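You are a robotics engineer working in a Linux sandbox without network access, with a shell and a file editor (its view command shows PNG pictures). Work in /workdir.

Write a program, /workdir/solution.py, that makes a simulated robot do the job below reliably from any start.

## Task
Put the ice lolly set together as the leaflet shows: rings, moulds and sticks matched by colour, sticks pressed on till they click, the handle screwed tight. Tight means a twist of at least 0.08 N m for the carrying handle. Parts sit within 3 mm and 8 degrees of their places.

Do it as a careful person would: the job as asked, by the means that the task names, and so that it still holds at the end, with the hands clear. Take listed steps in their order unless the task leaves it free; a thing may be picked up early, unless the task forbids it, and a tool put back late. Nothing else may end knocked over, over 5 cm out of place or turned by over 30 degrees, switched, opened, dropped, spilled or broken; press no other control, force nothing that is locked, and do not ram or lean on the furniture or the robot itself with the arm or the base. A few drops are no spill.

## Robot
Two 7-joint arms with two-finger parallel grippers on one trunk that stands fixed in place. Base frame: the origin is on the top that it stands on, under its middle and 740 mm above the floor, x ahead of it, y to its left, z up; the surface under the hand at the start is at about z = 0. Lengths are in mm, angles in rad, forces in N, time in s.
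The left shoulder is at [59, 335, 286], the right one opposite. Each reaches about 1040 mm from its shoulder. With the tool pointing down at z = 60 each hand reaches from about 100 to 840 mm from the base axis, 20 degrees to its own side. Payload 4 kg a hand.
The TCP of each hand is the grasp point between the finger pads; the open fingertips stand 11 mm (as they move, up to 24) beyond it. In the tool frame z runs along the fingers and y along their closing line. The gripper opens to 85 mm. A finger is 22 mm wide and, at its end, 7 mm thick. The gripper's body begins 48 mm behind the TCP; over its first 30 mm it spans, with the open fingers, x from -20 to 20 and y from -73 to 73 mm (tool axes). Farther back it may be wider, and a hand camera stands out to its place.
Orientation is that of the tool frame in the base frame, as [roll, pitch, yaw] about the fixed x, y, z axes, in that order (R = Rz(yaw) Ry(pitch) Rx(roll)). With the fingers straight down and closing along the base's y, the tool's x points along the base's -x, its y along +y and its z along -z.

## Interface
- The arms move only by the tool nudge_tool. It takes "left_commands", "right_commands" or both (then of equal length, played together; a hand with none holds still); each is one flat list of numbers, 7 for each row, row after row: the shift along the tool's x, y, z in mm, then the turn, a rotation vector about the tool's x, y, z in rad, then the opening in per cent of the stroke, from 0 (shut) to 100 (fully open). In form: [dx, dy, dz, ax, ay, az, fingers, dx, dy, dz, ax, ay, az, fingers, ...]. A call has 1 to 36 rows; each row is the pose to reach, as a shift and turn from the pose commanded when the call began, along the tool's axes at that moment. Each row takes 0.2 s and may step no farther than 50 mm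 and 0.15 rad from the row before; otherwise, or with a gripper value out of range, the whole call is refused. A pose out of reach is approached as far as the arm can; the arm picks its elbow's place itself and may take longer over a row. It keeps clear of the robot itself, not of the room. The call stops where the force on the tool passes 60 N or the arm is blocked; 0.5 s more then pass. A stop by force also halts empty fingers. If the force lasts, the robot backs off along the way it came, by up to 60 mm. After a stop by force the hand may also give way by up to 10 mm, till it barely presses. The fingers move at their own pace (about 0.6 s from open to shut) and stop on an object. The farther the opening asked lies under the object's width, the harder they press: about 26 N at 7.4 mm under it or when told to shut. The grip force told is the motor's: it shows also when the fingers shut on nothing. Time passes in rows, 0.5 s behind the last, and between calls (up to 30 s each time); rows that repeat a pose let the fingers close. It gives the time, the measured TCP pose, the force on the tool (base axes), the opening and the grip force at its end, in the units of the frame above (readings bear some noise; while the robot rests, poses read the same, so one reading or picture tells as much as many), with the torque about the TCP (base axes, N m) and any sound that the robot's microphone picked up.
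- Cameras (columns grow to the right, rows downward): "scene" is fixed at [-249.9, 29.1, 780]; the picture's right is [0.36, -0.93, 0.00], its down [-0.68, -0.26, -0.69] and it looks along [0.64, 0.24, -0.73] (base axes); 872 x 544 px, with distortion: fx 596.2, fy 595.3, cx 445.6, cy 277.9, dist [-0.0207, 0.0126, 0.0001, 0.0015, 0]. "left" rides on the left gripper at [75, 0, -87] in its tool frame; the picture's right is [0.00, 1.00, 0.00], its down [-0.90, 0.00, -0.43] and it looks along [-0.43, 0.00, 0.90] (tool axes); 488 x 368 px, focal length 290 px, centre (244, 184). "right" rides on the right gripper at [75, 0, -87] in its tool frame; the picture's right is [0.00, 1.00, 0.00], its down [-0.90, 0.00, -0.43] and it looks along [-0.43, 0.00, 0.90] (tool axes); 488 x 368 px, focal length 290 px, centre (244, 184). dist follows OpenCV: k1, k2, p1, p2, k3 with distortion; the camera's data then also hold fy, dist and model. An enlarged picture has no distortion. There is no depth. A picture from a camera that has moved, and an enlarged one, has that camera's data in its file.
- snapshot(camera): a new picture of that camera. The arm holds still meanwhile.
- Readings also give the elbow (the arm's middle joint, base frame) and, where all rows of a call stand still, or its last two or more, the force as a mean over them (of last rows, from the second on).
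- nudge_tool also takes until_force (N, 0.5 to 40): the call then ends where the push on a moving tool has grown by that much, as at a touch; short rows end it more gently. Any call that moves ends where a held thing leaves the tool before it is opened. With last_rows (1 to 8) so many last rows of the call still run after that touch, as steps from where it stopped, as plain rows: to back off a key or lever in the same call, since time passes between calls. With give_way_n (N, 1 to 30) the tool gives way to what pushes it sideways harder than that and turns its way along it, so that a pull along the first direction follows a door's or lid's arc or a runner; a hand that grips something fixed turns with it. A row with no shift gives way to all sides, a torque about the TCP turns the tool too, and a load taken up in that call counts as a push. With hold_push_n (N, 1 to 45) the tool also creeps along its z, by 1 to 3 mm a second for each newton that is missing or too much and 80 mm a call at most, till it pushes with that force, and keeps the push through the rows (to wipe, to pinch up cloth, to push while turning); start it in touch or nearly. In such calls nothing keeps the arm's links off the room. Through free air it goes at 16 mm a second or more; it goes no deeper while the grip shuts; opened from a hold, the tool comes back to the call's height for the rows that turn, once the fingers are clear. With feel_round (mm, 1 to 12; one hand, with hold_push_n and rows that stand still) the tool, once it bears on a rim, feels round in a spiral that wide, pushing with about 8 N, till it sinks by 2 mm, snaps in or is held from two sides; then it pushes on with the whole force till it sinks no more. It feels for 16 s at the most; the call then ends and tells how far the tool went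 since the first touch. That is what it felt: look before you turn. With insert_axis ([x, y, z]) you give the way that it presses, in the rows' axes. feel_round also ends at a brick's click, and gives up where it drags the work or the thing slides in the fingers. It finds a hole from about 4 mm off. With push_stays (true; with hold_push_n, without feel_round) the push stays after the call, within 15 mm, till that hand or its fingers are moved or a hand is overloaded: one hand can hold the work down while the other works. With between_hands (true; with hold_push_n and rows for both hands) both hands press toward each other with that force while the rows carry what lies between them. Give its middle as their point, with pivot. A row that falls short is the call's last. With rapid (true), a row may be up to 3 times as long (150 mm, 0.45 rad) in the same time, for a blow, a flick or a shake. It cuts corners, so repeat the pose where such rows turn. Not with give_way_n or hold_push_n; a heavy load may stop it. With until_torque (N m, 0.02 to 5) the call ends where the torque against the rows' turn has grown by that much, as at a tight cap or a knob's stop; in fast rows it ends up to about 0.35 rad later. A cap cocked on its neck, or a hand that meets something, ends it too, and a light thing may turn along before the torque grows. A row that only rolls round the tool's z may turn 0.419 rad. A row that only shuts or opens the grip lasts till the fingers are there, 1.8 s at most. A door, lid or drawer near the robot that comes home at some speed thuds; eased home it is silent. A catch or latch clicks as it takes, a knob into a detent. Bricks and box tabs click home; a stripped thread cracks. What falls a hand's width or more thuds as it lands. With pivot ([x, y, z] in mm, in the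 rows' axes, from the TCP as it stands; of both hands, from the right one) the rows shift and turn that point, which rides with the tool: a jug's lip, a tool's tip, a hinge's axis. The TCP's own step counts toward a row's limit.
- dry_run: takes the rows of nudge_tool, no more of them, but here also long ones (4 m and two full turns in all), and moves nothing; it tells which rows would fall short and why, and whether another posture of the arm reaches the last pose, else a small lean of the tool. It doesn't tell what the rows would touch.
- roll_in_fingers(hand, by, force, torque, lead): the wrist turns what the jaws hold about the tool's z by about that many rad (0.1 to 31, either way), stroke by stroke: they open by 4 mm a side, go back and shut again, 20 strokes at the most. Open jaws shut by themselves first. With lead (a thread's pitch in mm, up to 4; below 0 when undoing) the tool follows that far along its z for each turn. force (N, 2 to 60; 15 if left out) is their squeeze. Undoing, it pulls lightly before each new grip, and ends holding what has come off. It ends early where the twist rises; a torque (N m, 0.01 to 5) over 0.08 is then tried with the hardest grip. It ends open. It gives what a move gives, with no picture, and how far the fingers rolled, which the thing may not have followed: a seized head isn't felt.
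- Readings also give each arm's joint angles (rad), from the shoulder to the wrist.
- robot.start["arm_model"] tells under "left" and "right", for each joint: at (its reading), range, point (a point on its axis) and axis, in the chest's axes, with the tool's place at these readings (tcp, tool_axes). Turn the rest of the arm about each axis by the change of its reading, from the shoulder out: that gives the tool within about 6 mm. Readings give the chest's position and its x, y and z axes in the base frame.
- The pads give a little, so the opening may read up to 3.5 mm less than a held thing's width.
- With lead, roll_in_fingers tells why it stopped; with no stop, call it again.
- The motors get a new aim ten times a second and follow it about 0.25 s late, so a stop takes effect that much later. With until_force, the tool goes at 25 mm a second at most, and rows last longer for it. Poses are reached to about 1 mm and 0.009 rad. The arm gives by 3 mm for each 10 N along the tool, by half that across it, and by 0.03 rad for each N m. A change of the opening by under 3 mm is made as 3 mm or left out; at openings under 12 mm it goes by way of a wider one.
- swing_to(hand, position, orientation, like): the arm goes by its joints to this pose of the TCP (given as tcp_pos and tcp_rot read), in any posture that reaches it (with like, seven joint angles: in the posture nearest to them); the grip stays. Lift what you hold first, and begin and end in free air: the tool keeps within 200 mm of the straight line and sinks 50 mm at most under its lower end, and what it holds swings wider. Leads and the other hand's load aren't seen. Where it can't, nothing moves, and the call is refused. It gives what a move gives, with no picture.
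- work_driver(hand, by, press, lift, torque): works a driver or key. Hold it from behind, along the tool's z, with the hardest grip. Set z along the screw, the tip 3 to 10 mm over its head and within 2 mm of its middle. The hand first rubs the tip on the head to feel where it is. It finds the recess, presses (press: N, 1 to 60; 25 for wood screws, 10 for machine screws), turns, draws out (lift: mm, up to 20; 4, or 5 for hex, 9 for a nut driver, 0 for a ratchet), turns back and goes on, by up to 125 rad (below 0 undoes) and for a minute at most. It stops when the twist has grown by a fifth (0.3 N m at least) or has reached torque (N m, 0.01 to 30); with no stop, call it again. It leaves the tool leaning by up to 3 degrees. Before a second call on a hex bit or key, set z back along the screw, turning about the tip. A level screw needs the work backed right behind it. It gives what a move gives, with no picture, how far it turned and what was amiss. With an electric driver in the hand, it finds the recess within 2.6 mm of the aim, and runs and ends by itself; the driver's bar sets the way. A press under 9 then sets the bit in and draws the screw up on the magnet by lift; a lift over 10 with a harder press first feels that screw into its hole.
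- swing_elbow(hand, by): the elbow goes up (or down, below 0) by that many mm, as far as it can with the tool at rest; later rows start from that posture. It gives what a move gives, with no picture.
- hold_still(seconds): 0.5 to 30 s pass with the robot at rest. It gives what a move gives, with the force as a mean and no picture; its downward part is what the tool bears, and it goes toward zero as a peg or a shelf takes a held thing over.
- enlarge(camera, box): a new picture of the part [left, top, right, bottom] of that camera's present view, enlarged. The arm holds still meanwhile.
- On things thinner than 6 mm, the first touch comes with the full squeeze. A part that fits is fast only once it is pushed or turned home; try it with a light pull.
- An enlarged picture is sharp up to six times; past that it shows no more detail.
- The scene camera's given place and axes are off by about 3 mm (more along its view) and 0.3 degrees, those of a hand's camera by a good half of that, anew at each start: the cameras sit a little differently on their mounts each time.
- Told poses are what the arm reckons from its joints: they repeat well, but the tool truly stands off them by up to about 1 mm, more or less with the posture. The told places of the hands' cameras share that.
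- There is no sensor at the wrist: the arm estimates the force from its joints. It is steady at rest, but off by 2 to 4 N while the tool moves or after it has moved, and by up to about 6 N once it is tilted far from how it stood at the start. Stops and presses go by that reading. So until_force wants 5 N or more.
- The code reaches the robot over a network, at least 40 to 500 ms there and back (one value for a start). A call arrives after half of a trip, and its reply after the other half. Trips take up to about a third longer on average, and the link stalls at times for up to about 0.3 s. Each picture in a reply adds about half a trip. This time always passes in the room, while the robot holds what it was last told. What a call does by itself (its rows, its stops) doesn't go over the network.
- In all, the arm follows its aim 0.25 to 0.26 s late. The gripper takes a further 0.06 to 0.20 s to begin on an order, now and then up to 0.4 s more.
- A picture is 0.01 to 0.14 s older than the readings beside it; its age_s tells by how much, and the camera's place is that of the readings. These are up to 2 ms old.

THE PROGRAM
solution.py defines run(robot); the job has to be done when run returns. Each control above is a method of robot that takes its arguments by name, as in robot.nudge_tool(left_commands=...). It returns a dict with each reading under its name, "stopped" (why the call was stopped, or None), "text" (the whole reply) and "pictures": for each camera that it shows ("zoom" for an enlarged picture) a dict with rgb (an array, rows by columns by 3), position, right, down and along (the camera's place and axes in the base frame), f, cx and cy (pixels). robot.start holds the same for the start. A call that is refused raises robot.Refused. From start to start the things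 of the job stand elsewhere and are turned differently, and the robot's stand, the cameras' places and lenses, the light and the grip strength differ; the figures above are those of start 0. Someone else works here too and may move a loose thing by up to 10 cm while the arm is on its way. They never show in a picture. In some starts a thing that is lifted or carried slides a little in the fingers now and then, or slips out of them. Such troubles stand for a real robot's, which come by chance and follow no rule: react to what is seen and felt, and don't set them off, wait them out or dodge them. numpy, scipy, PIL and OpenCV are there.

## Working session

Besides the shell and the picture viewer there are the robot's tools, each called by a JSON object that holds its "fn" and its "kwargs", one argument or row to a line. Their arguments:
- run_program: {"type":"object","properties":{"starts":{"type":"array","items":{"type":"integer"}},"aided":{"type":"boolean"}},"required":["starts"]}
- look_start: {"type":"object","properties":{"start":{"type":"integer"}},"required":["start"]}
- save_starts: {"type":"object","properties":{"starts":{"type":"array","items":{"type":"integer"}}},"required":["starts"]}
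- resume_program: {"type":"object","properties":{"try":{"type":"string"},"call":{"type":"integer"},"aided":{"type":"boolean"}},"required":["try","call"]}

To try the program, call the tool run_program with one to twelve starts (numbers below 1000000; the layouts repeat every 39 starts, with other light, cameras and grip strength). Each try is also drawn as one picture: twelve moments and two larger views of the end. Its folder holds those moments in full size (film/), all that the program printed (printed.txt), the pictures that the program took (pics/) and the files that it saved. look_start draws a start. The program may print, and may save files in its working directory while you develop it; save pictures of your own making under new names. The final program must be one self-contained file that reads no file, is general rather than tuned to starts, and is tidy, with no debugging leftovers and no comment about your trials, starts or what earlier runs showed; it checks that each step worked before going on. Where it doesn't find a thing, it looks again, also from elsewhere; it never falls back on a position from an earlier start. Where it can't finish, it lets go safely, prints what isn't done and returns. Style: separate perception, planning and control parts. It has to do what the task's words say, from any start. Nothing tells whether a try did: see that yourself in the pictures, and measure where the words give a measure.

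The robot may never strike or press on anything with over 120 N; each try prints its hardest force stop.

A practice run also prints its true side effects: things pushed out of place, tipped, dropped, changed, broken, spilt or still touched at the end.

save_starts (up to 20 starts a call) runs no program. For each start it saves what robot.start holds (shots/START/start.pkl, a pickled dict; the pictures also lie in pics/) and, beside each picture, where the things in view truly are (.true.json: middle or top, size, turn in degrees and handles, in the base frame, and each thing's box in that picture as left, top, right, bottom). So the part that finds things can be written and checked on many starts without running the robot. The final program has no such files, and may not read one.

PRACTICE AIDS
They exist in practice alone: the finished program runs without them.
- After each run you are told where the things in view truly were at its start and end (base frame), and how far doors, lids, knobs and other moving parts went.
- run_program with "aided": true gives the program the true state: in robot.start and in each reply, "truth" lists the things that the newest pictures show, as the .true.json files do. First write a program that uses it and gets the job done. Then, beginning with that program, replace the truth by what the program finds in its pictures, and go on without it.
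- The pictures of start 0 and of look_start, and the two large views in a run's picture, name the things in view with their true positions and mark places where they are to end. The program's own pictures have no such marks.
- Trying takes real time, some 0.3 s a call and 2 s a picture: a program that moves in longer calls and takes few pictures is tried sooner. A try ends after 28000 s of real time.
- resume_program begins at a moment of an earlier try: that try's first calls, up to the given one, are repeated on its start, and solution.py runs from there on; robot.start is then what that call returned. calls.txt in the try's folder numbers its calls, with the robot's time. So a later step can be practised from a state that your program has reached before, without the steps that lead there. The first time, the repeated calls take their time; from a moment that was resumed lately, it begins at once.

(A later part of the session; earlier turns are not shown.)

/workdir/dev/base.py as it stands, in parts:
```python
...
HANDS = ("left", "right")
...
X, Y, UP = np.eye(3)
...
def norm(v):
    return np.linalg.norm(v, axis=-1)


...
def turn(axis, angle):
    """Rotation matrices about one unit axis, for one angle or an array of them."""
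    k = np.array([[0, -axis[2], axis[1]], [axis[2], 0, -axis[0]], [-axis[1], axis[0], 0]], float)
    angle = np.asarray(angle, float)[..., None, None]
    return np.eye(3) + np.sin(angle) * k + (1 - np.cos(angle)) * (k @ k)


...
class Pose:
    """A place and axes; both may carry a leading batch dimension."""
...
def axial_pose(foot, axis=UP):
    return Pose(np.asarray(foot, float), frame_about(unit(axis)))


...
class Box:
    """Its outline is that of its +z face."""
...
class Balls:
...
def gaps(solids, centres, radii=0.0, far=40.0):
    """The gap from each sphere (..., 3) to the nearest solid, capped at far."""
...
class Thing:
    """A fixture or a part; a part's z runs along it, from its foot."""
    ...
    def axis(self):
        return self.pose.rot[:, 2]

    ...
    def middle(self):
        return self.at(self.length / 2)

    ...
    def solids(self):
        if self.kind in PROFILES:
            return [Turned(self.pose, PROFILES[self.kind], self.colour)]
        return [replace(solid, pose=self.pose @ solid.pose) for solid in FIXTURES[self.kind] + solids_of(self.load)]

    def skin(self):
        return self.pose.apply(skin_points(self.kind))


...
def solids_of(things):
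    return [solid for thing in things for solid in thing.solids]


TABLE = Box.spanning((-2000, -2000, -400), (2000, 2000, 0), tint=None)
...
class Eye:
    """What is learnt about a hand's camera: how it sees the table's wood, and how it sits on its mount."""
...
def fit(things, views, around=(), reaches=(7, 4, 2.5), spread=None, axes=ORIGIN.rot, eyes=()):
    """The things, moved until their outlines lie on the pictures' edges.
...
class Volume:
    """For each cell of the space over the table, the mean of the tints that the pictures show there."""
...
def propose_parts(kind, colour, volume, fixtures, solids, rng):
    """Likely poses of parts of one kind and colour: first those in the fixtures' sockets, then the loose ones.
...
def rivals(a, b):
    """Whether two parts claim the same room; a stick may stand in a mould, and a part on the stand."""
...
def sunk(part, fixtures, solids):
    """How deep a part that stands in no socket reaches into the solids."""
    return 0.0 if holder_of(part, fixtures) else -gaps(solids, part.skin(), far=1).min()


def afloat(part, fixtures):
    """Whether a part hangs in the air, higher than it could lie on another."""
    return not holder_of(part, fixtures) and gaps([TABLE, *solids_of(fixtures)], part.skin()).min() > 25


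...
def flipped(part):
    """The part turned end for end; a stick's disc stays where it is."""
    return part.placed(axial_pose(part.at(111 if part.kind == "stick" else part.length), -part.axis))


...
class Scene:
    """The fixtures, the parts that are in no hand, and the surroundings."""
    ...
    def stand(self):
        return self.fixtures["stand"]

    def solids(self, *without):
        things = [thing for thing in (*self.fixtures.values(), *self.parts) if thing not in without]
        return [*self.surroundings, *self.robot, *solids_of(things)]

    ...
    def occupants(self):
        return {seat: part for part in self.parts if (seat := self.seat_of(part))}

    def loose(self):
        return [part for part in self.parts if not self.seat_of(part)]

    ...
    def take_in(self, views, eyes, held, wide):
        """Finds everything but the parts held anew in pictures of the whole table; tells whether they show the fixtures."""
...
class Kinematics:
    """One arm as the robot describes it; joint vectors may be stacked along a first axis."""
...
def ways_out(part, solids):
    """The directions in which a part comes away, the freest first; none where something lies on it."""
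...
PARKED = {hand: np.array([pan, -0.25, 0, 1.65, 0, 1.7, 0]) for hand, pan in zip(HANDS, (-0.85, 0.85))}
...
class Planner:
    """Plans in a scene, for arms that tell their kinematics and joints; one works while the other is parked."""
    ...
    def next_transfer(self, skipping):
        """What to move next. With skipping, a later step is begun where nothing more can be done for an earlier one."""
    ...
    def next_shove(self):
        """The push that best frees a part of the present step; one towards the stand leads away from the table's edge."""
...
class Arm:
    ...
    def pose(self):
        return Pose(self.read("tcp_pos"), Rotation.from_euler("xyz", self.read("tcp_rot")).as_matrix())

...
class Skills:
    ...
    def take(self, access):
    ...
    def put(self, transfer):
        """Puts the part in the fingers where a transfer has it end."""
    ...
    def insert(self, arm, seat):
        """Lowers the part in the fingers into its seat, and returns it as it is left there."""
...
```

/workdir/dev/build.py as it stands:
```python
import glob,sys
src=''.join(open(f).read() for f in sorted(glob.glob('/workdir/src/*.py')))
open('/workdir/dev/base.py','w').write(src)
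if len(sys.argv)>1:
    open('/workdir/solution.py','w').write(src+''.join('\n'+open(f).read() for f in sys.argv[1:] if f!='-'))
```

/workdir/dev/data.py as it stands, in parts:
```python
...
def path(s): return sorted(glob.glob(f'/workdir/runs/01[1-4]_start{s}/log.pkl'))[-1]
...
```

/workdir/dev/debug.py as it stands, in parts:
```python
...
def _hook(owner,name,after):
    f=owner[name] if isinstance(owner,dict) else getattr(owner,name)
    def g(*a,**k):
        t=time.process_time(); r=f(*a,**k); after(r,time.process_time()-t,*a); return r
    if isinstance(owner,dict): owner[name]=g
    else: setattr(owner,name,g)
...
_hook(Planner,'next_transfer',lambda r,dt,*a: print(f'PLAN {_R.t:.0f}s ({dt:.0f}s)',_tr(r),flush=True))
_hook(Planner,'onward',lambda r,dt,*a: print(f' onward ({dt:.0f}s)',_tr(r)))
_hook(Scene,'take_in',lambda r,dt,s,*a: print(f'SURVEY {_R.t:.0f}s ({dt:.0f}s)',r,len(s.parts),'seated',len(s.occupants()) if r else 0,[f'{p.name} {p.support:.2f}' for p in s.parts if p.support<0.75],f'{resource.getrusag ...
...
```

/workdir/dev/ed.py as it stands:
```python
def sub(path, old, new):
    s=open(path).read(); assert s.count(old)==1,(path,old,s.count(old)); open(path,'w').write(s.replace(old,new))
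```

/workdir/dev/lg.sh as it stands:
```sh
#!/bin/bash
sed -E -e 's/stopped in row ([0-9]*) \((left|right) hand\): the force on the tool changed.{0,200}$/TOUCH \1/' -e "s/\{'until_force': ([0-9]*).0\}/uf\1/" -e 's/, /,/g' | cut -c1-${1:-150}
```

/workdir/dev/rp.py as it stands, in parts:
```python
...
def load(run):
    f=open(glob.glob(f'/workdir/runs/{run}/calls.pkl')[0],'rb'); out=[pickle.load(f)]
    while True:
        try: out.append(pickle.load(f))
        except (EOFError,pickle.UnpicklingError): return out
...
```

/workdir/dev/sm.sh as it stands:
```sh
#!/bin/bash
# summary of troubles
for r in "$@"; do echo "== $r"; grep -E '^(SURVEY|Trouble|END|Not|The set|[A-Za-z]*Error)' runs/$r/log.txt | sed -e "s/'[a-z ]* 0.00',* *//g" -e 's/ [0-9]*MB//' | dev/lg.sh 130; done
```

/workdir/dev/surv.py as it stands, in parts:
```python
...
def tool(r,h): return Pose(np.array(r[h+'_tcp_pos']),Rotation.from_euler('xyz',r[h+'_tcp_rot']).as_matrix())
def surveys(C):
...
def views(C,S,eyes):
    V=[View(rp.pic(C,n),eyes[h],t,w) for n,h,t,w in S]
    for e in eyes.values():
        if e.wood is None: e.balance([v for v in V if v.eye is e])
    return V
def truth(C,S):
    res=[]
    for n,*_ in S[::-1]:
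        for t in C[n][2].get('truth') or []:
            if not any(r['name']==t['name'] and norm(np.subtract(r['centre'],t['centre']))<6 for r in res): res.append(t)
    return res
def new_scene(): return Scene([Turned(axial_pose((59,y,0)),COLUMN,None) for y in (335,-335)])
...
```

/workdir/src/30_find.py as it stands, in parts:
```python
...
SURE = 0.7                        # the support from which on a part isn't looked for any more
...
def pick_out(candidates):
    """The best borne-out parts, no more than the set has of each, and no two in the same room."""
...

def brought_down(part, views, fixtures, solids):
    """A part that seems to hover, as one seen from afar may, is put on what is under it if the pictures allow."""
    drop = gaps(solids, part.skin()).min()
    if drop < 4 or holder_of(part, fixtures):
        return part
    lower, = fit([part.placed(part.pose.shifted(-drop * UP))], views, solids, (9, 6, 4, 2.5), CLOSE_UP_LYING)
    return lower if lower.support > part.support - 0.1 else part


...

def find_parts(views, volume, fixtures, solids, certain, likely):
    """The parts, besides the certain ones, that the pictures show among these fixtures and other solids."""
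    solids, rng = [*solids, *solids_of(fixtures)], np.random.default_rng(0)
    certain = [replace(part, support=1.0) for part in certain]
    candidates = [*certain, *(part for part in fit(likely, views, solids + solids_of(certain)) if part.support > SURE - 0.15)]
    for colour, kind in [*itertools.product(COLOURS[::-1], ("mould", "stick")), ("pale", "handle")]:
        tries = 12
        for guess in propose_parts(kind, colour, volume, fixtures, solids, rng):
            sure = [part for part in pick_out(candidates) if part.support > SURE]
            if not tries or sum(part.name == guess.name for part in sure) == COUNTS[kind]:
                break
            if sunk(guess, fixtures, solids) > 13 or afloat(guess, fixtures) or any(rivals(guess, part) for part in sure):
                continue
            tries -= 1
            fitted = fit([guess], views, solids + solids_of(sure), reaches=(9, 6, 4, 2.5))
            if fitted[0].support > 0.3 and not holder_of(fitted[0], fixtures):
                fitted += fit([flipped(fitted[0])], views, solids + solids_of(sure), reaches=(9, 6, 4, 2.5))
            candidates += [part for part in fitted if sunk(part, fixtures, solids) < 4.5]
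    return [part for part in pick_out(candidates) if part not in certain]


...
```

View /workdir/v/a.png

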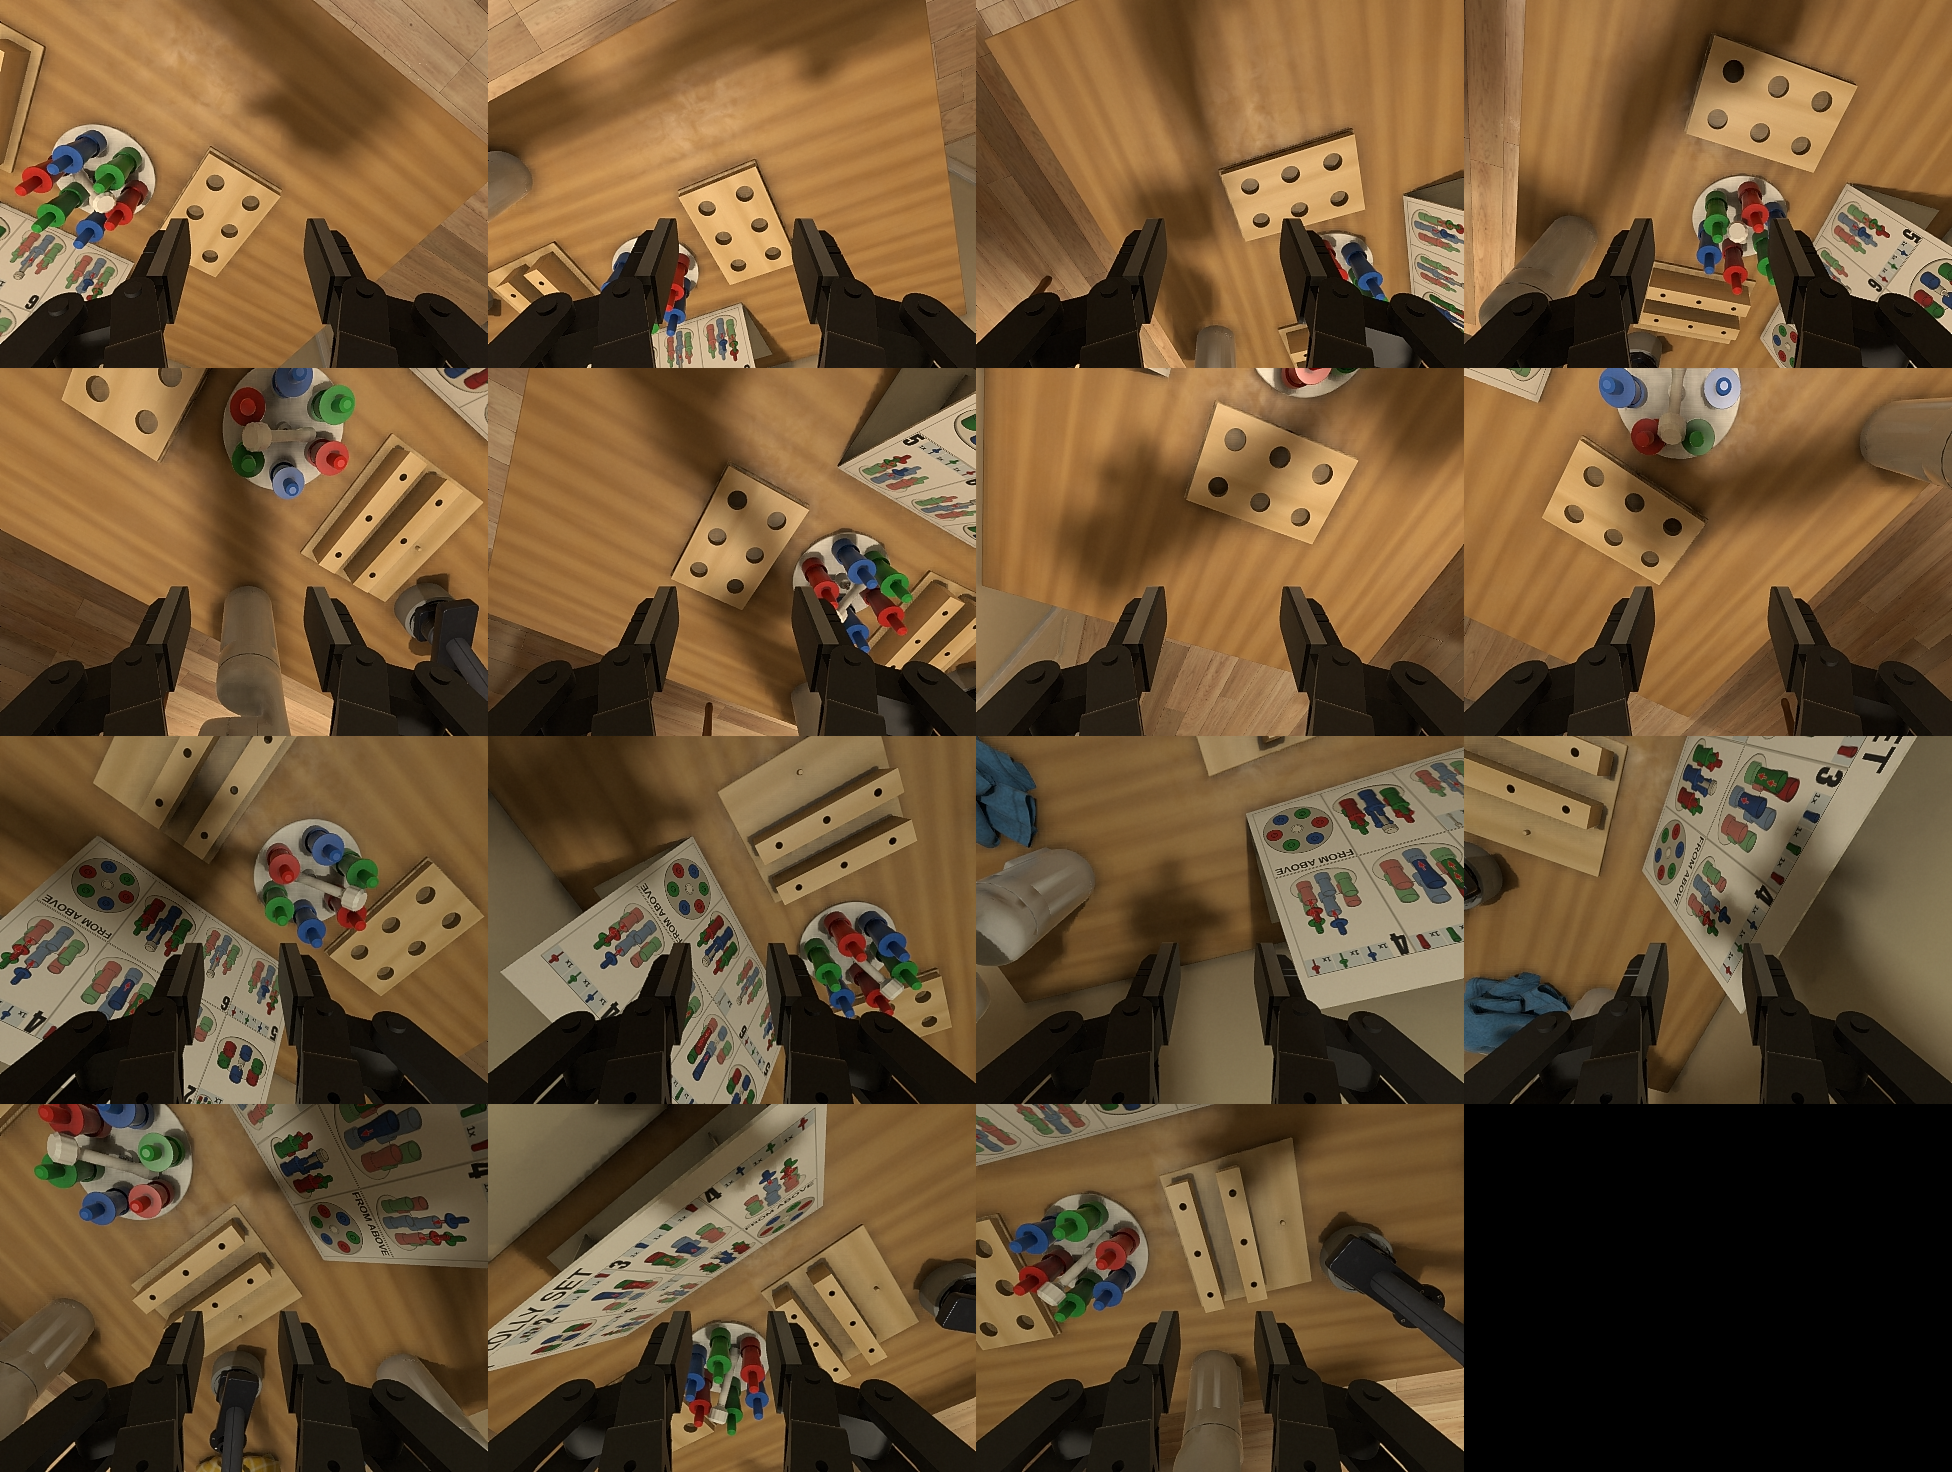

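```bash
cd /workdir && export OMP_NUM_THREADS=1 OPENBLAS_NUM_THREADS=1 && cat > dev/t49.py <<'E'
import sys; sys.path.insert(0,'/workdir/dev')
import rp,surv,base as B,time
from base import *
from surv import *
run,k=sys.argv[1],int(sys.argv[2]); C=rp.load(run); SS=surveys(C); eyes={h:Eye() for h in HANDS}; views(C,SS[0],eyes)
V=views(C,SS[k],eyes); TT=truth(C,SS[k]); sc=new_scene(); sc.take_in(V,list(eyes.values()),[],False)
H=[t for t in TT if t['name']=='carrying handle'][0]; print(H)
fx=list(sc.fixtures.values()); parts=[p for p in sc.parts if p.kind!='handle']
old=B.without_white
for mode in ('masked','open'):
    if mode=='open': B.without_white=lambda v,f: old(v,[x for x in f if x.kind!='stand'])
    vol=Volume(V,fx); so=[TABLE,*sc.robot,*solids_of(fx)]
    for extra in ([],solids_of(parts)):
        P=propose_parts('handle','pale',vol,fx,so+extra,np.random.default_rng(0))
        ok=[p for p in P if not (sunk(p,fx,so)>13 or afloat(p,fx) or any(rivals(p,q) for q in parts))]
        print(mode,len(extra),len(P),[round(norm(p.middle-H['centre'])) for p in P[:20]],'|',[round(norm(p.middle-H['centre'])) for p in ok[:12]])
        for p in ok[:12]:
            if norm(p.middle-H['centre'])<40:
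                for g in (p,flipped(p)):
                    f,=fit([g],V,so+solids_of(parts),reaches=(9,6,4,2.5)); print('   ',g.middle.round(),g.axis.round(2),'->',f.middle.round(),f.axis.round(2),round(f.support,2),round(sunk(f,fx,so),1))
E
(python3 dev/t49.py 022_start75 3 > /tmp/a.txt 2>&1 & python3 dev/t49.py 022_start75 5 > /tmp/b.txt 2>&1; wait); cat /tmp/a.txt /tmp/b.txt
```

```text
{'name': 'carrying handle', 'centre': [359.0, 228.0, 66.0], 'size': [32.0, 32.0, 132.0], 'yaw': 0.0, 'tilt': 42, 'foot_top_z': [4.0, 129.0]}
masked 0 50 [31, 309, 300, 418, 388, 425, 282, 382, 404, 269, 274, 266, 295, 253, 299, 351, 246, 284, 388, 273] | [31, 309, 300, 388, 282, 274, 295, 351, 246, 284, 273, 273]
    [363. 222.  96.] [0. 0. 1.] -> [362. 224.  97.] [ 0.05 -0.03  1.  ] 0.33 0.0
    [363. 222.  96.] [-0. -0. -1.] -> [366. 217.  98.] [-0.04 -0.   -1.  ] 0.34 -1.0
masked 12 50 [31, 309, 288, 307, 281, 282, 421, 392, 376, 405, 246, 291, 390, 278, 219, 208, 297, 273, 287, 268] | [31, 309, 288, 307, 281, 282, 246, 278, 219, 208, 297, 268]
    [363. 222.  96.] [0. 0. 1.] -> [362. 224.  97.] [ 0.05 -0.03  1.  ] 0.33 0.0
    [363. 222.  96.] [-0. -0. -1.] -> [366. 217.  98.] [-0.04 -0.   -1.  ] 0.34 -1.0
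open 0 50 [31, 309, 64, 69, 100, 70, 280, 54, 90, 425, 269, 98, 84, 417, 25, 390, 89, 23, 34, 264] | [31, 309, 280, 54, 425, 269, 417, 23, 264, 251, 288, 15]
    [363. 222.  96.] [0. 0. 1.] -> [362. 224.  97.] [ 0.05 -0.03  1.  ] 0.33 0.0
    [363. 222.  96.] [-0. -0. -1.] -> [366. 217.  98.] [-0.04 -0.   -1.  ] 0.34 -1.0
    [360. 209.  78.] [0.11 0.83 0.54] -> [361. 221.  76.] [0.12 0.79 0.6 ] 0.6 -0.6
    [360. 209.  78.] [-0.11 -0.83 -0.54] -> [361. 218.  81.] [-0.1  -0.92 -0.37] 0.42 -1.0
    [360. 218.  78.] [-0.21 -0.96 -0.18] -> [360. 224.  74.] [-0.15 -0.91 -0.39] 0.43 -1.0
    [360. 218.  78.] [0.21 0.96 0.18] -> [361. 222.  74.] [0.13 0.8  0.59] 0.61 -0.1
open 12 50 [31, 309, 66, 74, 58, 95, 300, 71, 84, 421, 279, 274, 59, 11, 63, 90, 46, 31, 35, 411] | [31, 309, 58, 300, 279, 274, 59, 11, 6, 19, 326, 31]
    [363. 222.  96.] [0. 0. 1.] -> [362. 224.  97.] [ 0.05 -0.03  1.  ] 0.33 0.0
    [363. 222.  96.] [-0. -0. -1.] -> [366. 217.  98.] [-0.04 -0.   -1.  ] 0.34 -1.0
    [362. 223.  75.] [0.13 0.86 0.49] -> [361. 222.  74.] [0.13 0.77 0.63] 0.6 0.1
    [362. 223.  75.] [-0.13 -0.86 -0.49] -> [360. 226.  70.] [-0.15 -0.8  -0.57] 0.52 4.1
    [363. 225.  69.] [-0.12 -0.83 -0.54] -> [360. 226.  69.] [-0.14 -0.78 -0.61] 0.52 3.9
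    [363. 225.  69.] [0.12 0.83 0.54] -> [360. 226.  70.] [0.15 0.71 0.69] 0.7 1.6
    [362. 219.  83.] [-0.14 -0.97 -0.18] -> [362. 220.  80.] [-0.12 -0.95 -0.3 ] 0.4 -1.0
    [362. 219.  83.] [0.14 0.97 0.18] -> [361. 219.  78.] [0.13 0.83 0.54] 0.59 -1.0
    [359. 200.  79.] [0.12 0.76 0.63] -> [360. 213.  74.] [0.13 0.82 0.56] 0.47 -1.0
    [359. 200.  79.] [-0.12 -0.76 -0.63] -> [361. 211.  77.] [-0.11 -0.86 -0.5 ] 0.38 -1.0
{'name': 'carrying handle', 'centre': [359.0, 228.0, 66.0], 'size': [32.0, 32.0, 132.0], 'yaw': 0.0, 'tilt': 42, 'foot_top_z': [4.0, 129.0]}
masked 0 50 [31, 309, 494, 483, 406, 485, 475, 408, 459, 467, 289, 392, 411, 395, 381, 388, 419, 389, 410, 372] | [31, 309, 406, 475, 408, 459, 467, 289, 392, 388, 603, 432]
    [363. 222.  96.] [0. 0. 1.] -> [366. 224.  99.] [0.03 0.03 1.  ] 0.35 0.0
    [363. 222.  96.] [-0. -0. -1.] -> [361. 219.  92.] [ 0.   -0.04 -1.  ] 0.32 3.9
masked 12 50 [31, 309, 453, 428, 459, 423, 491, 446, 406, 396, 388, 478, 435, 406, 402, 380, 392, 460, 410, 460] | [31, 309, 453, 428, 459, 423, 446, 406, 460, 460, 387, 385]
    [363. 222.  96.] [0. 0. 1.] -> [366. 224.  99.] [0.03 0.03 1.  ] 0.35 0.0
    [363. 222.  96.] [-0. -0. -1.] -> [361. 219.  92.] [ 0.   -0.04 -1.  ] 0.32 3.9
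open 0 50 [31, 309, 63, 67, 70, 56, 477, 49, 53, 56, 52, 404, 76, 451, 60, 55, 459, 51, 413, 96] | [31, 309, 56, 49, 52, 404, 451, 459, 51, 413, 51, 48]
    [363. 222.  96.] [0. 0. 1.] -> [366. 224.  99.] [0.03 0.03 1.  ] 0.35 0.0
    [363. 222.  96.] [-0. -0. -1.] -> [361. 219.  92.] [ 0.   -0.04 -1.  ] 0.32 3.9
open 12 50 [31, 309, 57, 56, 62, 69, 58, 52, 56, 415, 473, 440, 53, 89, 93, 48, 81, 46, 434, 62] | [31, 309, 56, 52, 415, 473, 440, 48, 46, 62, 44, 52]
    [363. 222.  96.] [0. 0. 1.] -> [366. 224.  99.] [0.03 0.03 1.  ] 0.35 0.0
    [363. 222.  96.] [-0. -0. -1.] -> [361. 219.  92.] [ 0.   -0.04 -1.  ] 0.32 3.9
```

```bash
cd /workdir && export OMP_NUM_THREADS=1 OPENBLAS_NUM_THREADS=1 && cat dev/ed.py && python3 - <<'E'
import sys; sys.path.insert(0,'dev')
from ed import sub
f='src/30_find.py'
sub(f,'''def brought_down(''','''def teetering(part, props):
    """Whether a part is at a slant at which it can't rest, with none of these solids near enough to prop it."""
    return 0.45 < abs(part.axis[2]) < 0.97 and gaps(props, part.skin()).min() > 12


def brought_down(''')
sub(f,'''def find_parts(views''','''def toppled_handles(stand):
    """Poses of a handle that leans across the stand, knob between two sticks; against its white, no tint shows them."""
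    frames = [stand.pose @ Pose(np.zeros(3), turn(UP, angle)) for angle in np.radians(range(30, 360, 60))]
    feet = np.array([(-38, 0, 17), (-25, 22, 17), (-25, -22, 17), (-8, 30, 17), (-8, -30, 17)], float)
    return [Thing("handle", "pale", frame @ axial_pose(foot, (48, 0, 107) - foot)) for frame in frames for foot in feet]


def find_parts(views''')
sub(f,'''    return [part for part in pick_out(candidates) if part not in certain]
''','''    others = [part for part in pick_out(candidates) if part.kind != "handle"]
    if not any(part.kind == "handle" and part.support > SURE for part in candidates):
        for guess in toppled_handles(next(fixture for fixture in fixtures if fixture.kind == "stand")):
            candidates += [part for part in fit([guess], views, solids + solids_of(others), reaches=(9, 6, 4, 2.5))
                           if sunk(part, fixtures, solids) < 4.5]
    props = solids_of([*fixtures, *others])
    candidates = [part for part in candidates if part.kind != "handle" or part.support > SURE or not teetering(part, props)]
    return [part for part in pick_out(candidates) if part not in certain]
''')
E
python3 dev/build.py; (timeout 560 python3 dev/surv.py 022_start75:3,4,5,6,7 > /tmp/sa.txt 2>&1 & timeout 560 python3 dev/surv.py 022_start75:8,9,10w 022_start61:2w > /tmp/sb.txt 2>&1; wait); cat /tmp/sa.txt /tmp/sb.txt | cut -c1-400
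```

```text
def sub(path, old, new):
    s=open(path).read(); assert s.count(old)==1,(path,old,s.count(old)); open(path,'w').write(s.replace(old,new))
start75 3/16 True 13 H e1.5 s0.85
start75 4/16 True 13 H e1.4 s0.84
start75 5/16 True 13 H e1.5 s0.87
start75 6/16 True 13 H e1.3 s0.87
start75 7/16 True 13 H e1.4 s0.83
start75 8/16 True 13 H e1.8 s0.84
start75 9/16 True 13 H e1.4 s0.86
start75 10/16 True 13 green mould[432.   1.  65.] e173 s0.68 red mould[327. 176.  56.] e8 s0.88 MISS  mould[324.0, 175.0, 49.0] t0 MISS  mould[341.0, 278.0, 49.0] t0 H e1.9 s0.86
start61 2/14 True 13 [mould board e3 a0 s0.92] H e2.7 s0.65
```

```bash
cd /workdir && export OMP_NUM_THREADS=1 OPENBLAS_NUM_THREADS=1 && cat > dev/t50.py <<'E'
import sys; sys.path.insert(0,'/workdir/dev')
import rp,surv,base as B,time,types,pickle,os
from base import *
from surv import *
def world(run,k):
    C=rp.load(run); SS=surveys(C); st=C[0]
    chest=Pose(np.array(st['chest position']),np.array(st['chest axes']).T)
    arms={h:types.SimpleNamespace(hand=h,kinematics=Kinematics(st['arm_model'][h],chest),joints=PARKED[h]) for h in HANDS}
    sc=Scene([a.kinematics.column for a in arms.values()]); f=f'/workdir/v/w_{run}_{k}.pkl'
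    if not os.path.exists(f):
        eyes={h:Eye() for h in HANDS}; views(C,SS[0],eyes); sc.take_in(views(C,SS[k],eyes),list(eyes.values()),[],False)
        pickle.dump(dict(fixtures={k:(v.pose.pos,v.pose.rot) for k,v in sc.fixtures.items()},parts=[(p.kind,p.colour,p.pose.pos,p.pose.rot) for p in sc.parts],
          wall=(sc.surroundings[1].pose.pos,sc.surroundings[1].pose.rot,sc.surroundings[1].half),clutter=[(b.centres,b.radii) for b in sc.surroundings[2:]],bare=sc.bare),open(f,'wb'))
    d=pickle.load(open(f,'rb'))
    sc.fixtures={k:Thing(k,'pale',Pose(*v)) for k,v in d['fixtures'].items()}
    sc.parts=[Thing(k,c,Pose(p,r)) for k,c,p,r in d['parts']]
    p,r,h=d['wall']; sc.surroundings=[TABLE,Box(Pose(p,r),h,None),*[Balls(*b) for b in d['clutter']]]; sc.bare=d['bare']
    return sc,arms
def tr(t): return t and f"{t.take.part.name} {t.take.part.middle.round()} tilt{np.degrees(np.arccos(t.take.part.axis[2])):.0f} {t.take.hand} slant{np.degrees(t.take.hold.slant):.0f} w{t.take.hold.width} open{t.take.opening:.0f} way{t.take.way.round(1)} -> {tuple(t.seat) if t.seat else t.put.part.middle.round()} cost {t.take.cost:.1f}+{t.put.cost:.1f}"
if __name__=='__main__':
    sc,arms=world(sys.argv[1],int(sys.argv[2])); pl=Planner(sc,arms)
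    print(len(sc.occupants()),[(p.name,p.middle.round(),p.axis.round(2)) for p in sc.loose()])
    t=time.time(); print('transfer',tr(pl.next_transfer(False)),round(time.time()-t))
    for p in sc.loose(): print('ways',len(ways_out(p,sc.solids(p))))
    t=time.time(); s=pl.next_shove(); print('shove',s and (s.hand,s.tool.pos.round(),s.tool.rot[:,2].round(2),s.by.round(),round(s.cost,1)),round(time.time()-t))
E
(python3 dev/t50.py 022_start75 3 > /tmp/a.txt 2>&1 & python3 dev/t50.py 022_start45 2 > /tmp/b.txt 2>&1; wait); cat /tmp/a.txt /tmp/b.txt; dev/sm.sh 022_start45
```

```text
12 [('handle', array([360., 228.,  66.]), array([0.15, 0.65, 0.75]))]
transfer handle [360. 228.  66.] tilt42 left slant-45 w14 open26 way[0.2 0.2 1. ] -> ('handle', 0) cost 2.3+2.6 1
ways 8
shove None 0
12 [('handle', array([141., 115.,  21.]), array([ 0.72, -0.69,  0.04]))]
transfer None 2
ways 11
shove ('right', array([200.,  51.,  41.]), array([ 0.  ,  0.3 , -0.96]), array([-55.,  53.,   0.]), np.float64(3.8)) 3
== 022_start45
SURVEY 86s (27s) True 13 seated 0 []
Trouble: the green stick isn't where it was
SURVEY 760s (19s) True 13 seated 11 []
SURVEY 994s (20s) True 13 seated 12 []
SURVEY 1108s (25s) True 13 seated 12 []
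SURVEY 1225s (23s) True 13 seated 12 []
SURVEY 1342s (25s) True 13 seated 12 []
SURVEY 1455s (26s) True 13 seated 12 []
SURVEY 1571s (31s) True 13 seated 12 []
SURVEY 1686s (22s) True 13 seated 12 []
SURVEY 1800s (26s) True 13 seated 12 []
SURVEY 1919s (21s) True 13 seated 12 []
Not done: a handle is not in its place
END 1949s cpu 351s
```

```bash
cd /workdir && export OMP_NUM_THREADS=1 OPENBLAS_NUM_THREADS=1 && python3 - <<'E'
import sys; sys.path.insert(0,'dev')
from ed import sub
sub('dev/debug.py',"_hook(Planner,'onward'","_hook(Planner,'next_shove',lambda r,dt,*a: print(f'SHOVE {_R.t:.0f}s ({dt:.0f}s)',r and (r.part.name,r.hand,r.tool.pos.round(),r.by.round(),round(r.cost,1))))\n_hook(Planner,'onward'")
E
sed -i 's/SURVEY|Trouble/SURVEY|SHOVE|Trouble/' dev/sm.sh; python3 dev/build.py dev/debug.py; cp -r src /tmp/src_023; cp dev/base.py dev/base023.py; python3 -m pyflakes dev/base.py 2>&1 | head
```

```text
python3.13: No module named pyflakes
```

{"fn": "run_program", "kwargs": {
  "starts": [45,61,75,41,48,52,58,67],
  "aided": true
}}

```text
start 45: the program ran to its end; ended at 1893 s after 756 calls; force stops 0; side effects: none; picture: runs/023_start45/film.png
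truly, at the start (base frame, mm): lolly stand middle [395.0, 260.0, 22.0], turned 126.0 degrees; lolly mould middle [494.0, 395.0, 47.0], turned -135.0 degrees; lolly mould middle [496.0, 496.0, 47.0], turned -135.0 degrees; lolly mould middle [544.0, 346.0, 47.0], turned -135.0 degrees; lolly mould middle [360.0, 449.0, 39.0], turned 145.0 degrees; lolly mould middle [595.0, 397.0, 47.0], turned -135.0 degrees; lolly mould middle [545.0, 446.0, 47.0], turned -135.0 degrees; lolly stick middle [152.0, 152.0, 59.0], turned -135.0 degrees; lolly stick middle [243.0, 24.0, 57.0], turned 26.0 degrees; lolly stick middle [260.0, 251.0, 18.0], turned -19.0 degrees; lolly stick middle [301.0, 102.0, 59.0], turned -135.0 degrees; lolly stick middle [102.0, 239.0, 23.0], turned -157.0 degrees; lolly stick middle [202.0, 102.0, 59.0], turned -135.0 degrees; carrying handle middle [136.0, 111.0, 21.0], turned 134.0 degrees; lolly leaflet middle [517.0, 48.0, 133.0], turned -133.0 degrees; stick board middle [202.0, 102.0, 30.0], turned -135.0 degrees
truly, at the end (base frame, mm): lolly stand middle [395.0, 261.0, 22.0], turned 125.0 degrees; lolly mould middle [430.0, 212.0, 49.0], turned -152.0 degrees; lolly mould middle [335.0, 256.0, 49.0], turned 111.0 degrees; lolly mould middle [420.0, 316.0, 49.0], turned -165.0 degrees; lolly mould middle [361.0, 310.0, 49.0], turned 105.0 degrees; lolly mould middle [454.0, 267.0, 49.0], turned -121.0 degrees; lolly mould middle [370.0, 207.0, 49.0], turned 106.0 degrees; lolly stick middle [361.0, 310.0, 82.0], turned 120.0 degrees; lolly stick middle [454.0, 267.0, 82.0], turned 94.0 degrees; lolly stick middle [370.0, 207.0, 82.0], turned -98.0 degrees; lolly stick middle [430.0, 212.0, 82.0], turned -121.0 degrees; lolly stick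 middle [335.0, 256.0, 82.0], turned 9.0 degrees; lolly stick middle [420.0, 316.0, 82.0], turned -31.0 degrees; carrying handle middle [395.0, 261.0, 96.0], turned -98.0 degrees

start 61: the program ran to its end; ended at 1076 s after 555 calls; force stops 0; side effects: none; picture: runs/023_start61/film.png
truly, at the start (base frame, mm): lolly stand middle [304.0, 429.0, 22.0], turned 134.0 degrees; lolly mould middle [494.0, 466.0, 47.0], turned -135.0 degrees; lolly mould middle [496.0, 566.0, 47.0], turned -135.0 degrees; lolly mould middle [544.0, 416.0, 47.0], turned -135.0 degrees; lolly mould middle [407.0, 563.0, 39.0], turned 131.0 degrees; lolly mould middle [595.0, 467.0, 47.0], turned -135.0 degrees; lolly mould middle [545.0, 517.0, 47.0], turned -135.0 degrees; lolly stick middle [152.0, 223.0, 59.0], turned -135.0 degrees; lolly stick middle [251.0, 124.0, 59.0], turned -135.0 degrees; lolly stick middle [251.0, 223.0, 59.0], turned -135.0 degrees; lolly stick middle [382.0, 164.0, 17.0], turned -49.0 degrees; lolly stick middle [205.0, 326.0, 23.0], turned 1.0 degrees; lolly stick middle [202.0, 173.0, 59.0], turned -135.0 degrees; carrying handle middle [138.0, 66.0, 17.0], turned 180.0 degrees; lolly leaflet middle [571.0, 136.0, 133.0], turned -135.0 degrees; stick board middle [202.0, 173.0, 30.0], turned -135.0 degrees
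truly, at the end (base frame, mm): lolly stand middle [305.0, 429.0, 22.0], turned 134.0 degrees; lolly mould middle [264.0, 471.0, 49.0], turned -75.0 degrees; lolly mould middle [363.0, 442.0, 49.0], turned 179.0 degrees; lolly mould middle [322.0, 486.0, 49.0], turned -83.0 degrees; lolly mould middle [347.0, 385.0, 49.0], turned 132.0 degrees; lolly mould middle [247.0, 415.0, 49.0], turned 161.0 degrees; lolly mould middle [288.0, 371.0, 49.0], turned 120.0 degrees; lolly stick middle [347.0, 385.0, 82.0], turned 163.0 degrees; lolly stick middle [363.0, 442.0, 82.0], turned -30.0 degrees; lolly stick middle [322.0, 486.0, 82.0], turned -91.0 degrees; lolly stick middle [264.0, 471.0, 82.0], turned -40.0 degrees; lolly stick middle [247.0, 415.0, 82.0], turned 163.0 degrees; lolly stick middle [288.0, 371.0, 82.0], turned -91.0 degrees; carrying handle middle [305.0, 429.0, 96.0], turned -127.0 degrees

start 75: the program ran to its end; ended at 1741 s after 744 calls; force stops 0; side effects: none; picture: runs/023_start75/film.png
truly, at the start (base frame, mm): lolly stand middle [362.0, 222.0, 22.0], turned -130.0 degrees; lolly mould middle [459.0, 360.0, 47.0], turned -135.0 degrees; lolly mould middle [392.0, 478.0, 39.0], turned 93.0 degrees; lolly mould middle [508.0, 310.0, 47.0], turned -135.0 degrees; lolly mould middle [409.0, 409.0, 47.0], turned -135.0 degrees; lolly mould middle [559.0, 361.0, 47.0], turned -135.0 degrees; lolly mould middle [510.0, 411.0, 47.0], turned -135.0 degrees; lolly stick middle [117.0, 117.0, 59.0], turned -135.0 degrees; lolly stick middle [216.0, 18.0, 59.0], turned -135.0 degrees; lolly stick middle [267.0, 174.0, 23.0], turned 47.0 degrees; lolly stick middle [265.0, 67.0, 59.0], turned -135.0 degrees; lolly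 stick middle [182.0, 286.0, 23.0], turned 19.0 degrees; lolly stick middle [166.0, 67.0, 59.0], turned -135.0 degrees; carrying handle middle [99.0, 50.0, 22.0], turned 147.0 degrees; lolly leaflet middle [481.0, -17.0, 133.0], turned -134.0 degrees; stick board middle [166.0, 67.0, 30.0], turned -135.0 degrees
truly, at the end (base frame, mm): lolly stand middle [362.0, 222.0, 22.0], turned -130.0 degrees; lolly mould middle [324.0, 175.0, 49.0], turned -150.0 degrees; lolly mould middle [342.0, 279.0, 49.0], turned 81.0 degrees; lolly mould middle [421.0, 212.0, 49.0], turned -136.0 degrees; lolly mould middle [400.0, 267.0, 49.0], turned 180.0 degrees; lolly mould middle [383.0, 166.0, 49.0], turned 173.0 degrees; lolly mould middle [304.0, 232.0, 49.0], turned -180.0 degrees; lolly stick middle [324.0, 175.0, 82.0], turned -135.0 degrees; lolly stick middle [383.0, 166.0, 82.0], turned -134.0 degrees; lolly stick middle [400.0, 268.0, 82.0], turned -120.0 degrees; lolly stick middle [342.0, 279.0, 82.0], turned 72.0 degrees; lolly stick middle [421.0, 212.0, 82.0], turned 164.0 degrees; carrying handle middle [102.0, 54.0, 21.0], turned 67.0 degrees; stick board middle [166.0, 67.0, 30.0], turned -135.0 degrees; mould board middle [485.0, 385.0, 12.0], turned -135.0 degrees; lolly leaflet middle [481.0, -17.0, 133.0], turned -134.0 degrees
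EXCEPTION

start 41: the program ran to its end; ended at 1352 s after 592 calls; force stops 0; side effects: none; picture: runs/023_start41/film.png
truly, at the start (base frame, mm): lolly stand middle [351.0, 384.0, 22.0], turned 40.0 degrees; lolly mould middle [490.0, 472.0, 47.0], turned -147.0 degrees; lolly mould middle [436.0, 593.0, 39.0], turned -129.0 degrees; lolly mould middle [545.0, 350.0, 39.0], turned 135.0 degrees; lolly mould middle [452.0, 530.0, 47.0], turned -147.0 degrees; lolly mould middle [651.0, 479.0, 39.0], turned -122.0 degrees; lolly mould middle [550.0, 511.0, 47.0], turned -147.0 degrees; lolly stick middle [152.0, 223.0, 59.0], turned -135.0 degrees; lolly stick middle [224.0, 69.0, 31.0], turned -138.0 degrees; lolly stick middle [251.0, 223.0, 59.0], turned -135.0 degrees; lolly stick middle [398.0, 128.0, 23.0], turned -58.0 degrees; lolly stick middle [258.0, 322.0, 23.0], turned 57.0 degrees; lolly stick middle [202.0, 173.0, 59.0], turned -135.0 degrees; carrying handle middle [159.0, 98.0, 17.0], turned -139.0 degrees; lolly leaflet middle [534.0, 113.0, 133.0], turned -131.0 degrees; mould board middle [520.0, 491.0, 12.0], turned -147.0 degrees
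truly, at the end (base frame, mm): lolly stand middle [351.0, 383.0, 22.0], turned 39.0 degrees; lolly mould middle [398.0, 420.0, 49.0], turned -179.0 degrees; lolly mould middle [361.0, 323.0, 49.0], turned -161.0 degrees; lolly mould middle [407.0, 361.0, 49.0], turned 163.0 degrees; lolly mould middle [305.0, 345.0, 49.0], turned -133.0 degrees; lolly mould middle [342.0, 441.0, 49.0], turned -169.0 degrees; lolly mould middle [296.0, 404.0, 49.0], turned -60.0 degrees; lolly stick middle [305.0, 345.0, 82.0], turned 161.0 degrees; lolly stick middle [361.0, 323.0, 82.0], turned -50.0 degrees; lolly stick middle [407.0, 361.0, 82.0], turned -77.0 degrees; lolly stick middle [398.0, 420.0, 82.0], turned -84.0 degrees; lolly stick middle [342.0, 441.0, 82.0], turned 1.0 degrees; lolly stick middle [296.0, 403.0, 82.0], turned -15.0 degrees; carrying handle middle [351.0, 383.0, 96.0], turned -55.0 degrees

start 48: the program ran to its end; ended at 1029 s after 635 calls; force stops 0; side effects: none; picture: runs/023_start48/film.png
truly, at the start (base frame, mm): lolly stand middle [347.0, 301.0, 22.0], turned -117.0 degrees; lolly mould middle [494.0, 395.0, 47.0], turned -135.0 degrees; lolly mould middle [458.0, 580.0, 17.0], turned 11.0 degrees; lolly mould middle [549.0, 229.0, 17.0], turned 159.0 degrees; lolly mould middle [445.0, 445.0, 47.0], turned -135.0 degrees; lolly mould middle [643.0, 329.0, 22.0], turned -180.0 degrees; lolly mould middle [545.0, 446.0, 47.0], turned -135.0 degrees; lolly stick middle [125.0, 115.0, 31.0], turned -11.0 degrees; lolly stick middle [225.0, 2.0, 31.0], turned -167.0 degrees; lolly stick middle [251.0, 152.0, 59.0], turned -135.0 degrees; lolly stick middle [462.0, -46.0, 18.0], turned -22.0 degrees; lolly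 stick middle [202.0, 201.0, 59.0], turned -135.0 degrees; lolly stick middle [202.0, 102.0, 59.0], turned -135.0 degrees; carrying handle middle [145.0, 32.0, 18.0], turned 157.0 degrees; mould board middle [520.0, 421.0, 12.0], turned -135.0 degrees; stick board middle [202.0, 102.0, 30.0], turned -135.0 degrees
truly, at the end (base frame, mm): lolly stand middle [347.0, 300.0, 22.0], turned -117.0 degrees; lolly mould middle [375.0, 354.0, 49.0], turned -120.0 degrees; lolly mould middle [380.0, 249.0, 49.0], turned 88.0 degrees; lolly mould middle [227.0, 294.0, 39.0], turned 80.0 degrees; lolly mould middle [321.0, 246.0, 49.0], turned -135.0 degrees; lolly mould middle [314.0, 350.0, 49.0], turned 14.0 degrees; lolly mould middle [407.0, 303.0, 49.0], turned -120.0 degrees; lolly stick middle [125.0, 115.0, 31.0], turned -11.0 degrees; lolly stick middle [225.0, 2.0, 31.0], turned -167.0 degrees; lolly stick middle [251.0, 152.0, 59.0], turned -135.0 degrees; lolly stick middle [462.0, -46.0, 18.0], turned -22.0 degrees; lolly stick middle [202.0, 201.0, 59.0], turned -135.0 degrees; lolly stick middle [202.0, 102.0, 59.0], turned -135.0 degrees; carrying handle middle [145.0, 32.0, 18.0], turned 157.0 degrees

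start 52: the program ran to its end; ended at 1116 s after 586 calls; force stops 0; side effects: none; picture: runs/023_start52/film.png
truly, at the start (base frame, mm): lolly stand middle [352.0, 303.0, 22.0], turned -136.0 degrees; lolly mould middle [494.0, 395.0, 47.0], turned -135.0 degrees; lolly mould middle [496.0, 496.0, 47.0], turned -135.0 degrees; lolly mould middle [544.0, 346.0, 47.0], turned -135.0 degrees; lolly mould middle [368.0, 488.0, 17.0], turned 60.0 degrees; lolly mould middle [595.0, 397.0, 47.0], turned -135.0 degrees; lolly mould middle [545.0, 446.0, 47.0], turned -135.0 degrees; lolly stick middle [114.0, 131.0, 31.0], turned 167.0 degrees; lolly stick middle [251.0, 53.0, 59.0], turned -135.0 degrees; lolly stick middle [297.0, 200.0, 23.0], turned 37.0 degrees; lolly stick middle [301.0, 102.0, 59.0], turned -135.0 degrees; lolly stick middle [138.0, 254.0, 23.0], turned 176.0 degrees; lolly stick middle [202.0, 102.0, 59.0], turned -135.0 degrees; carrying handle middle [187.0, 46.0, 21.0], turned 47.0 degrees; mould board middle [520.0, 421.0, 12.0], turned -135.0 degrees; stick board middle [202.0, 102.0, 30.0], turned -135.0 degrees
truly, at the end (base frame, mm): lolly stand middle [354.0, 302.0, 22.0], turned -137.0 degrees; lolly mould middle [310.0, 260.0, 49.0], turned -136.0 degrees; lolly mould middle [367.0, 244.0, 49.0], turned 150.0 degrees; lolly mould middle [411.0, 285.0, 49.0], turned -151.0 degrees; lolly mould middle [398.0, 342.0, 49.0], turned 164.0 degrees; lolly mould middle [341.0, 360.0, 49.0], turned -135.0 degrees; lolly mould middle [297.0, 319.0, 49.0], turned -60.0 degrees; lolly stick middle [398.0, 342.0, 82.0], turned -51.0 degrees; lolly stick middle [367.0, 244.0, 82.0], turned -60.0 degrees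; lolly stick middle [297.0, 319.0, 82.0], turned -25.0 degrees; lolly stick middle [310.0, 260.0, 82.0], turned -150.0 degrees; lolly stick middle [341.0, 360.0, 82.0], turned 88.0 degrees; lolly stick middle [411.0, 285.0, 82.0], turned -120.0 degrees; carrying handle middle [354.0, 302.0, 96.0], turned -159.0 degrees

start 58: the program ran to its end; ended at 2304 s after 891 calls; force stops 0; side effects: none; picture: runs/023_start58/film.png
truly, at the start (base frame, mm): lolly stand middle [441.0, 341.0, 22.0], turned -135.0 degrees; lolly mould middle [565.0, 466.0, 47.0], turned -135.0 degrees; lolly mould middle [567.0, 566.0, 47.0], turned -135.0 degrees; lolly mould middle [615.0, 416.0, 47.0], turned -135.0 degrees; lolly mould middle [478.0, 606.0, 17.0], turned -151.0 degrees; lolly mould middle [665.0, 467.0, 47.0], turned -135.0 degrees; lolly mould middle [616.0, 517.0, 47.0], turned -135.0 degrees; lolly stick middle [223.0, 223.0, 59.0], turned -135.0 degrees; lolly stick middle [322.0, 124.0, 59.0], turned -135.0 degrees; lolly stick middle [306.0, 325.0, 23.0], turned -177.0 degrees; lolly stick middle [371.0, 173.0, 59.0], turned -135.0 degrees; lolly stick middle [251.0, 373.0, 23.0], turned -136.0 degrees; lolly stick middle [272.0, 173.0, 59.0], turned -135.0 degrees; carrying handle middle [190.0, 149.0, 17.0], turned -96.0 degrees; mould board middle [591.0, 491.0, 12.0], turned -135.0 degrees; stick board middle [272.0, 173.0, 30.0], turned -135.0 degrees
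truly, at the end (base frame, mm): lolly stand middle [441.0, 341.0, 22.0], turned -135.0 degrees; lolly mould middle [400.0, 299.0, 49.0], turned 180.0 degrees; lolly mould middle [457.0, 283.0, 49.0], turned 165.0 degrees; lolly mould middle [499.0, 326.0, 49.0], turned -165.0 degrees; lolly mould middle [485.0, 384.0, 49.0], turned 59.0 degrees; lolly mould middle [426.0, 400.0, 49.0], turned 170.0 degrees; lolly mould middle [384.0, 357.0, 49.0], turned -120.0 degrees; lolly stick middle [485.0, 384.0, 82.0], turned -135.0 degrees; lolly stick middle [457.0, 283.0, 82.0], turned -125.0 degrees; lolly stick middle [384.0, 357.0, 82.0], turned -25.0 degrees; lolly stick middle [400.0, 299.0, 82.0], turned -105.0 degrees; lolly stick middle [455.0, 334.0, 33.0], turned 33.0 degrees; lolly stick middle [499.0, 326.0, 82.0], turned -75.0 degrees; carrying handle middle [141.0, -95.0, 13.0], turned -106.0 degrees
EXCEPTION

start 67: the program ran to its end; ended at 1103 s after 563 calls; force stops 0; side effects: none; picture: runs/023_start67/film.png
truly, at the start (base frame, mm): lolly stand middle [323.0, 317.0, 22.0], turned -146.0 degrees; lolly mould middle [483.0, 401.0, 47.0], turned -138.0 degrees; lolly mould middle [490.0, 501.0, 47.0], turned -138.0 degrees; lolly mould middle [530.0, 349.0, 47.0], turned -138.0 degrees; lolly mould middle [436.0, 453.0, 47.0], turned -138.0 degrees; lolly mould middle [584.0, 397.0, 47.0], turned -138.0 degrees; lolly mould middle [537.0, 449.0, 47.0], turned -138.0 degrees; lolly stick middle [105.0, 135.0, 31.0], turned -101.0 degrees; lolly stick middle [251.0, 53.0, 59.0], turned -135.0 degrees; lolly stick middle [251.0, 152.0, 59.0], turned -135.0 degrees; lolly stick middle [354.0, 70.0, 23.0], turned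 60.0 degrees; lolly stick middle [221.0, 290.0, 23.0], turned 49.0 degrees; lolly stick middle [202.0, 102.0, 59.0], turned -135.0 degrees; carrying handle middle [128.0, 60.0, 17.0], turned -157.0 degrees; lolly leaflet middle [561.0, 72.0, 133.0], turned -135.0 degrees; stick board middle [202.0, 102.0, 30.0], turned -135.0 degrees
truly, at the end (base frame, mm): lolly stand middle [323.0, 317.0, 22.0], turned -146.0 degrees; lolly mould middle [373.0, 350.0, 49.0], turned -168.0 degrees; lolly mould middle [327.0, 257.0, 49.0], turned 148.0 degrees; lolly mould middle [378.0, 290.0, 49.0], turned 178.0 degrees; lolly mould middle [273.0, 282.0, 49.0], turned -78.0 degrees; lolly mould middle [319.0, 376.0, 49.0], turned 178.0 degrees; lolly mould middle [269.0, 342.0, 49.0], turned 147.0 degrees; lolly stick middle [373.0, 350.0, 82.0], turned -51.0 degrees; lolly stick middle [327.0, 257.0, 82.0], turned -105.0 degrees; lolly stick middle [269.0, 342.0, 82.0], turned -121.0 degrees; lolly stick middle [273.0, 282.0, 82.0], turned 48.0 degrees; lolly stick middle [319.0, 376.0, 82.0], turned -12.0 degrees; lolly stick middle [377.0, 290.0, 82.0], turned -45.0 degrees; carrying handle middle [323.0, 317.0, 96.0], turned 68.0 degrees
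```

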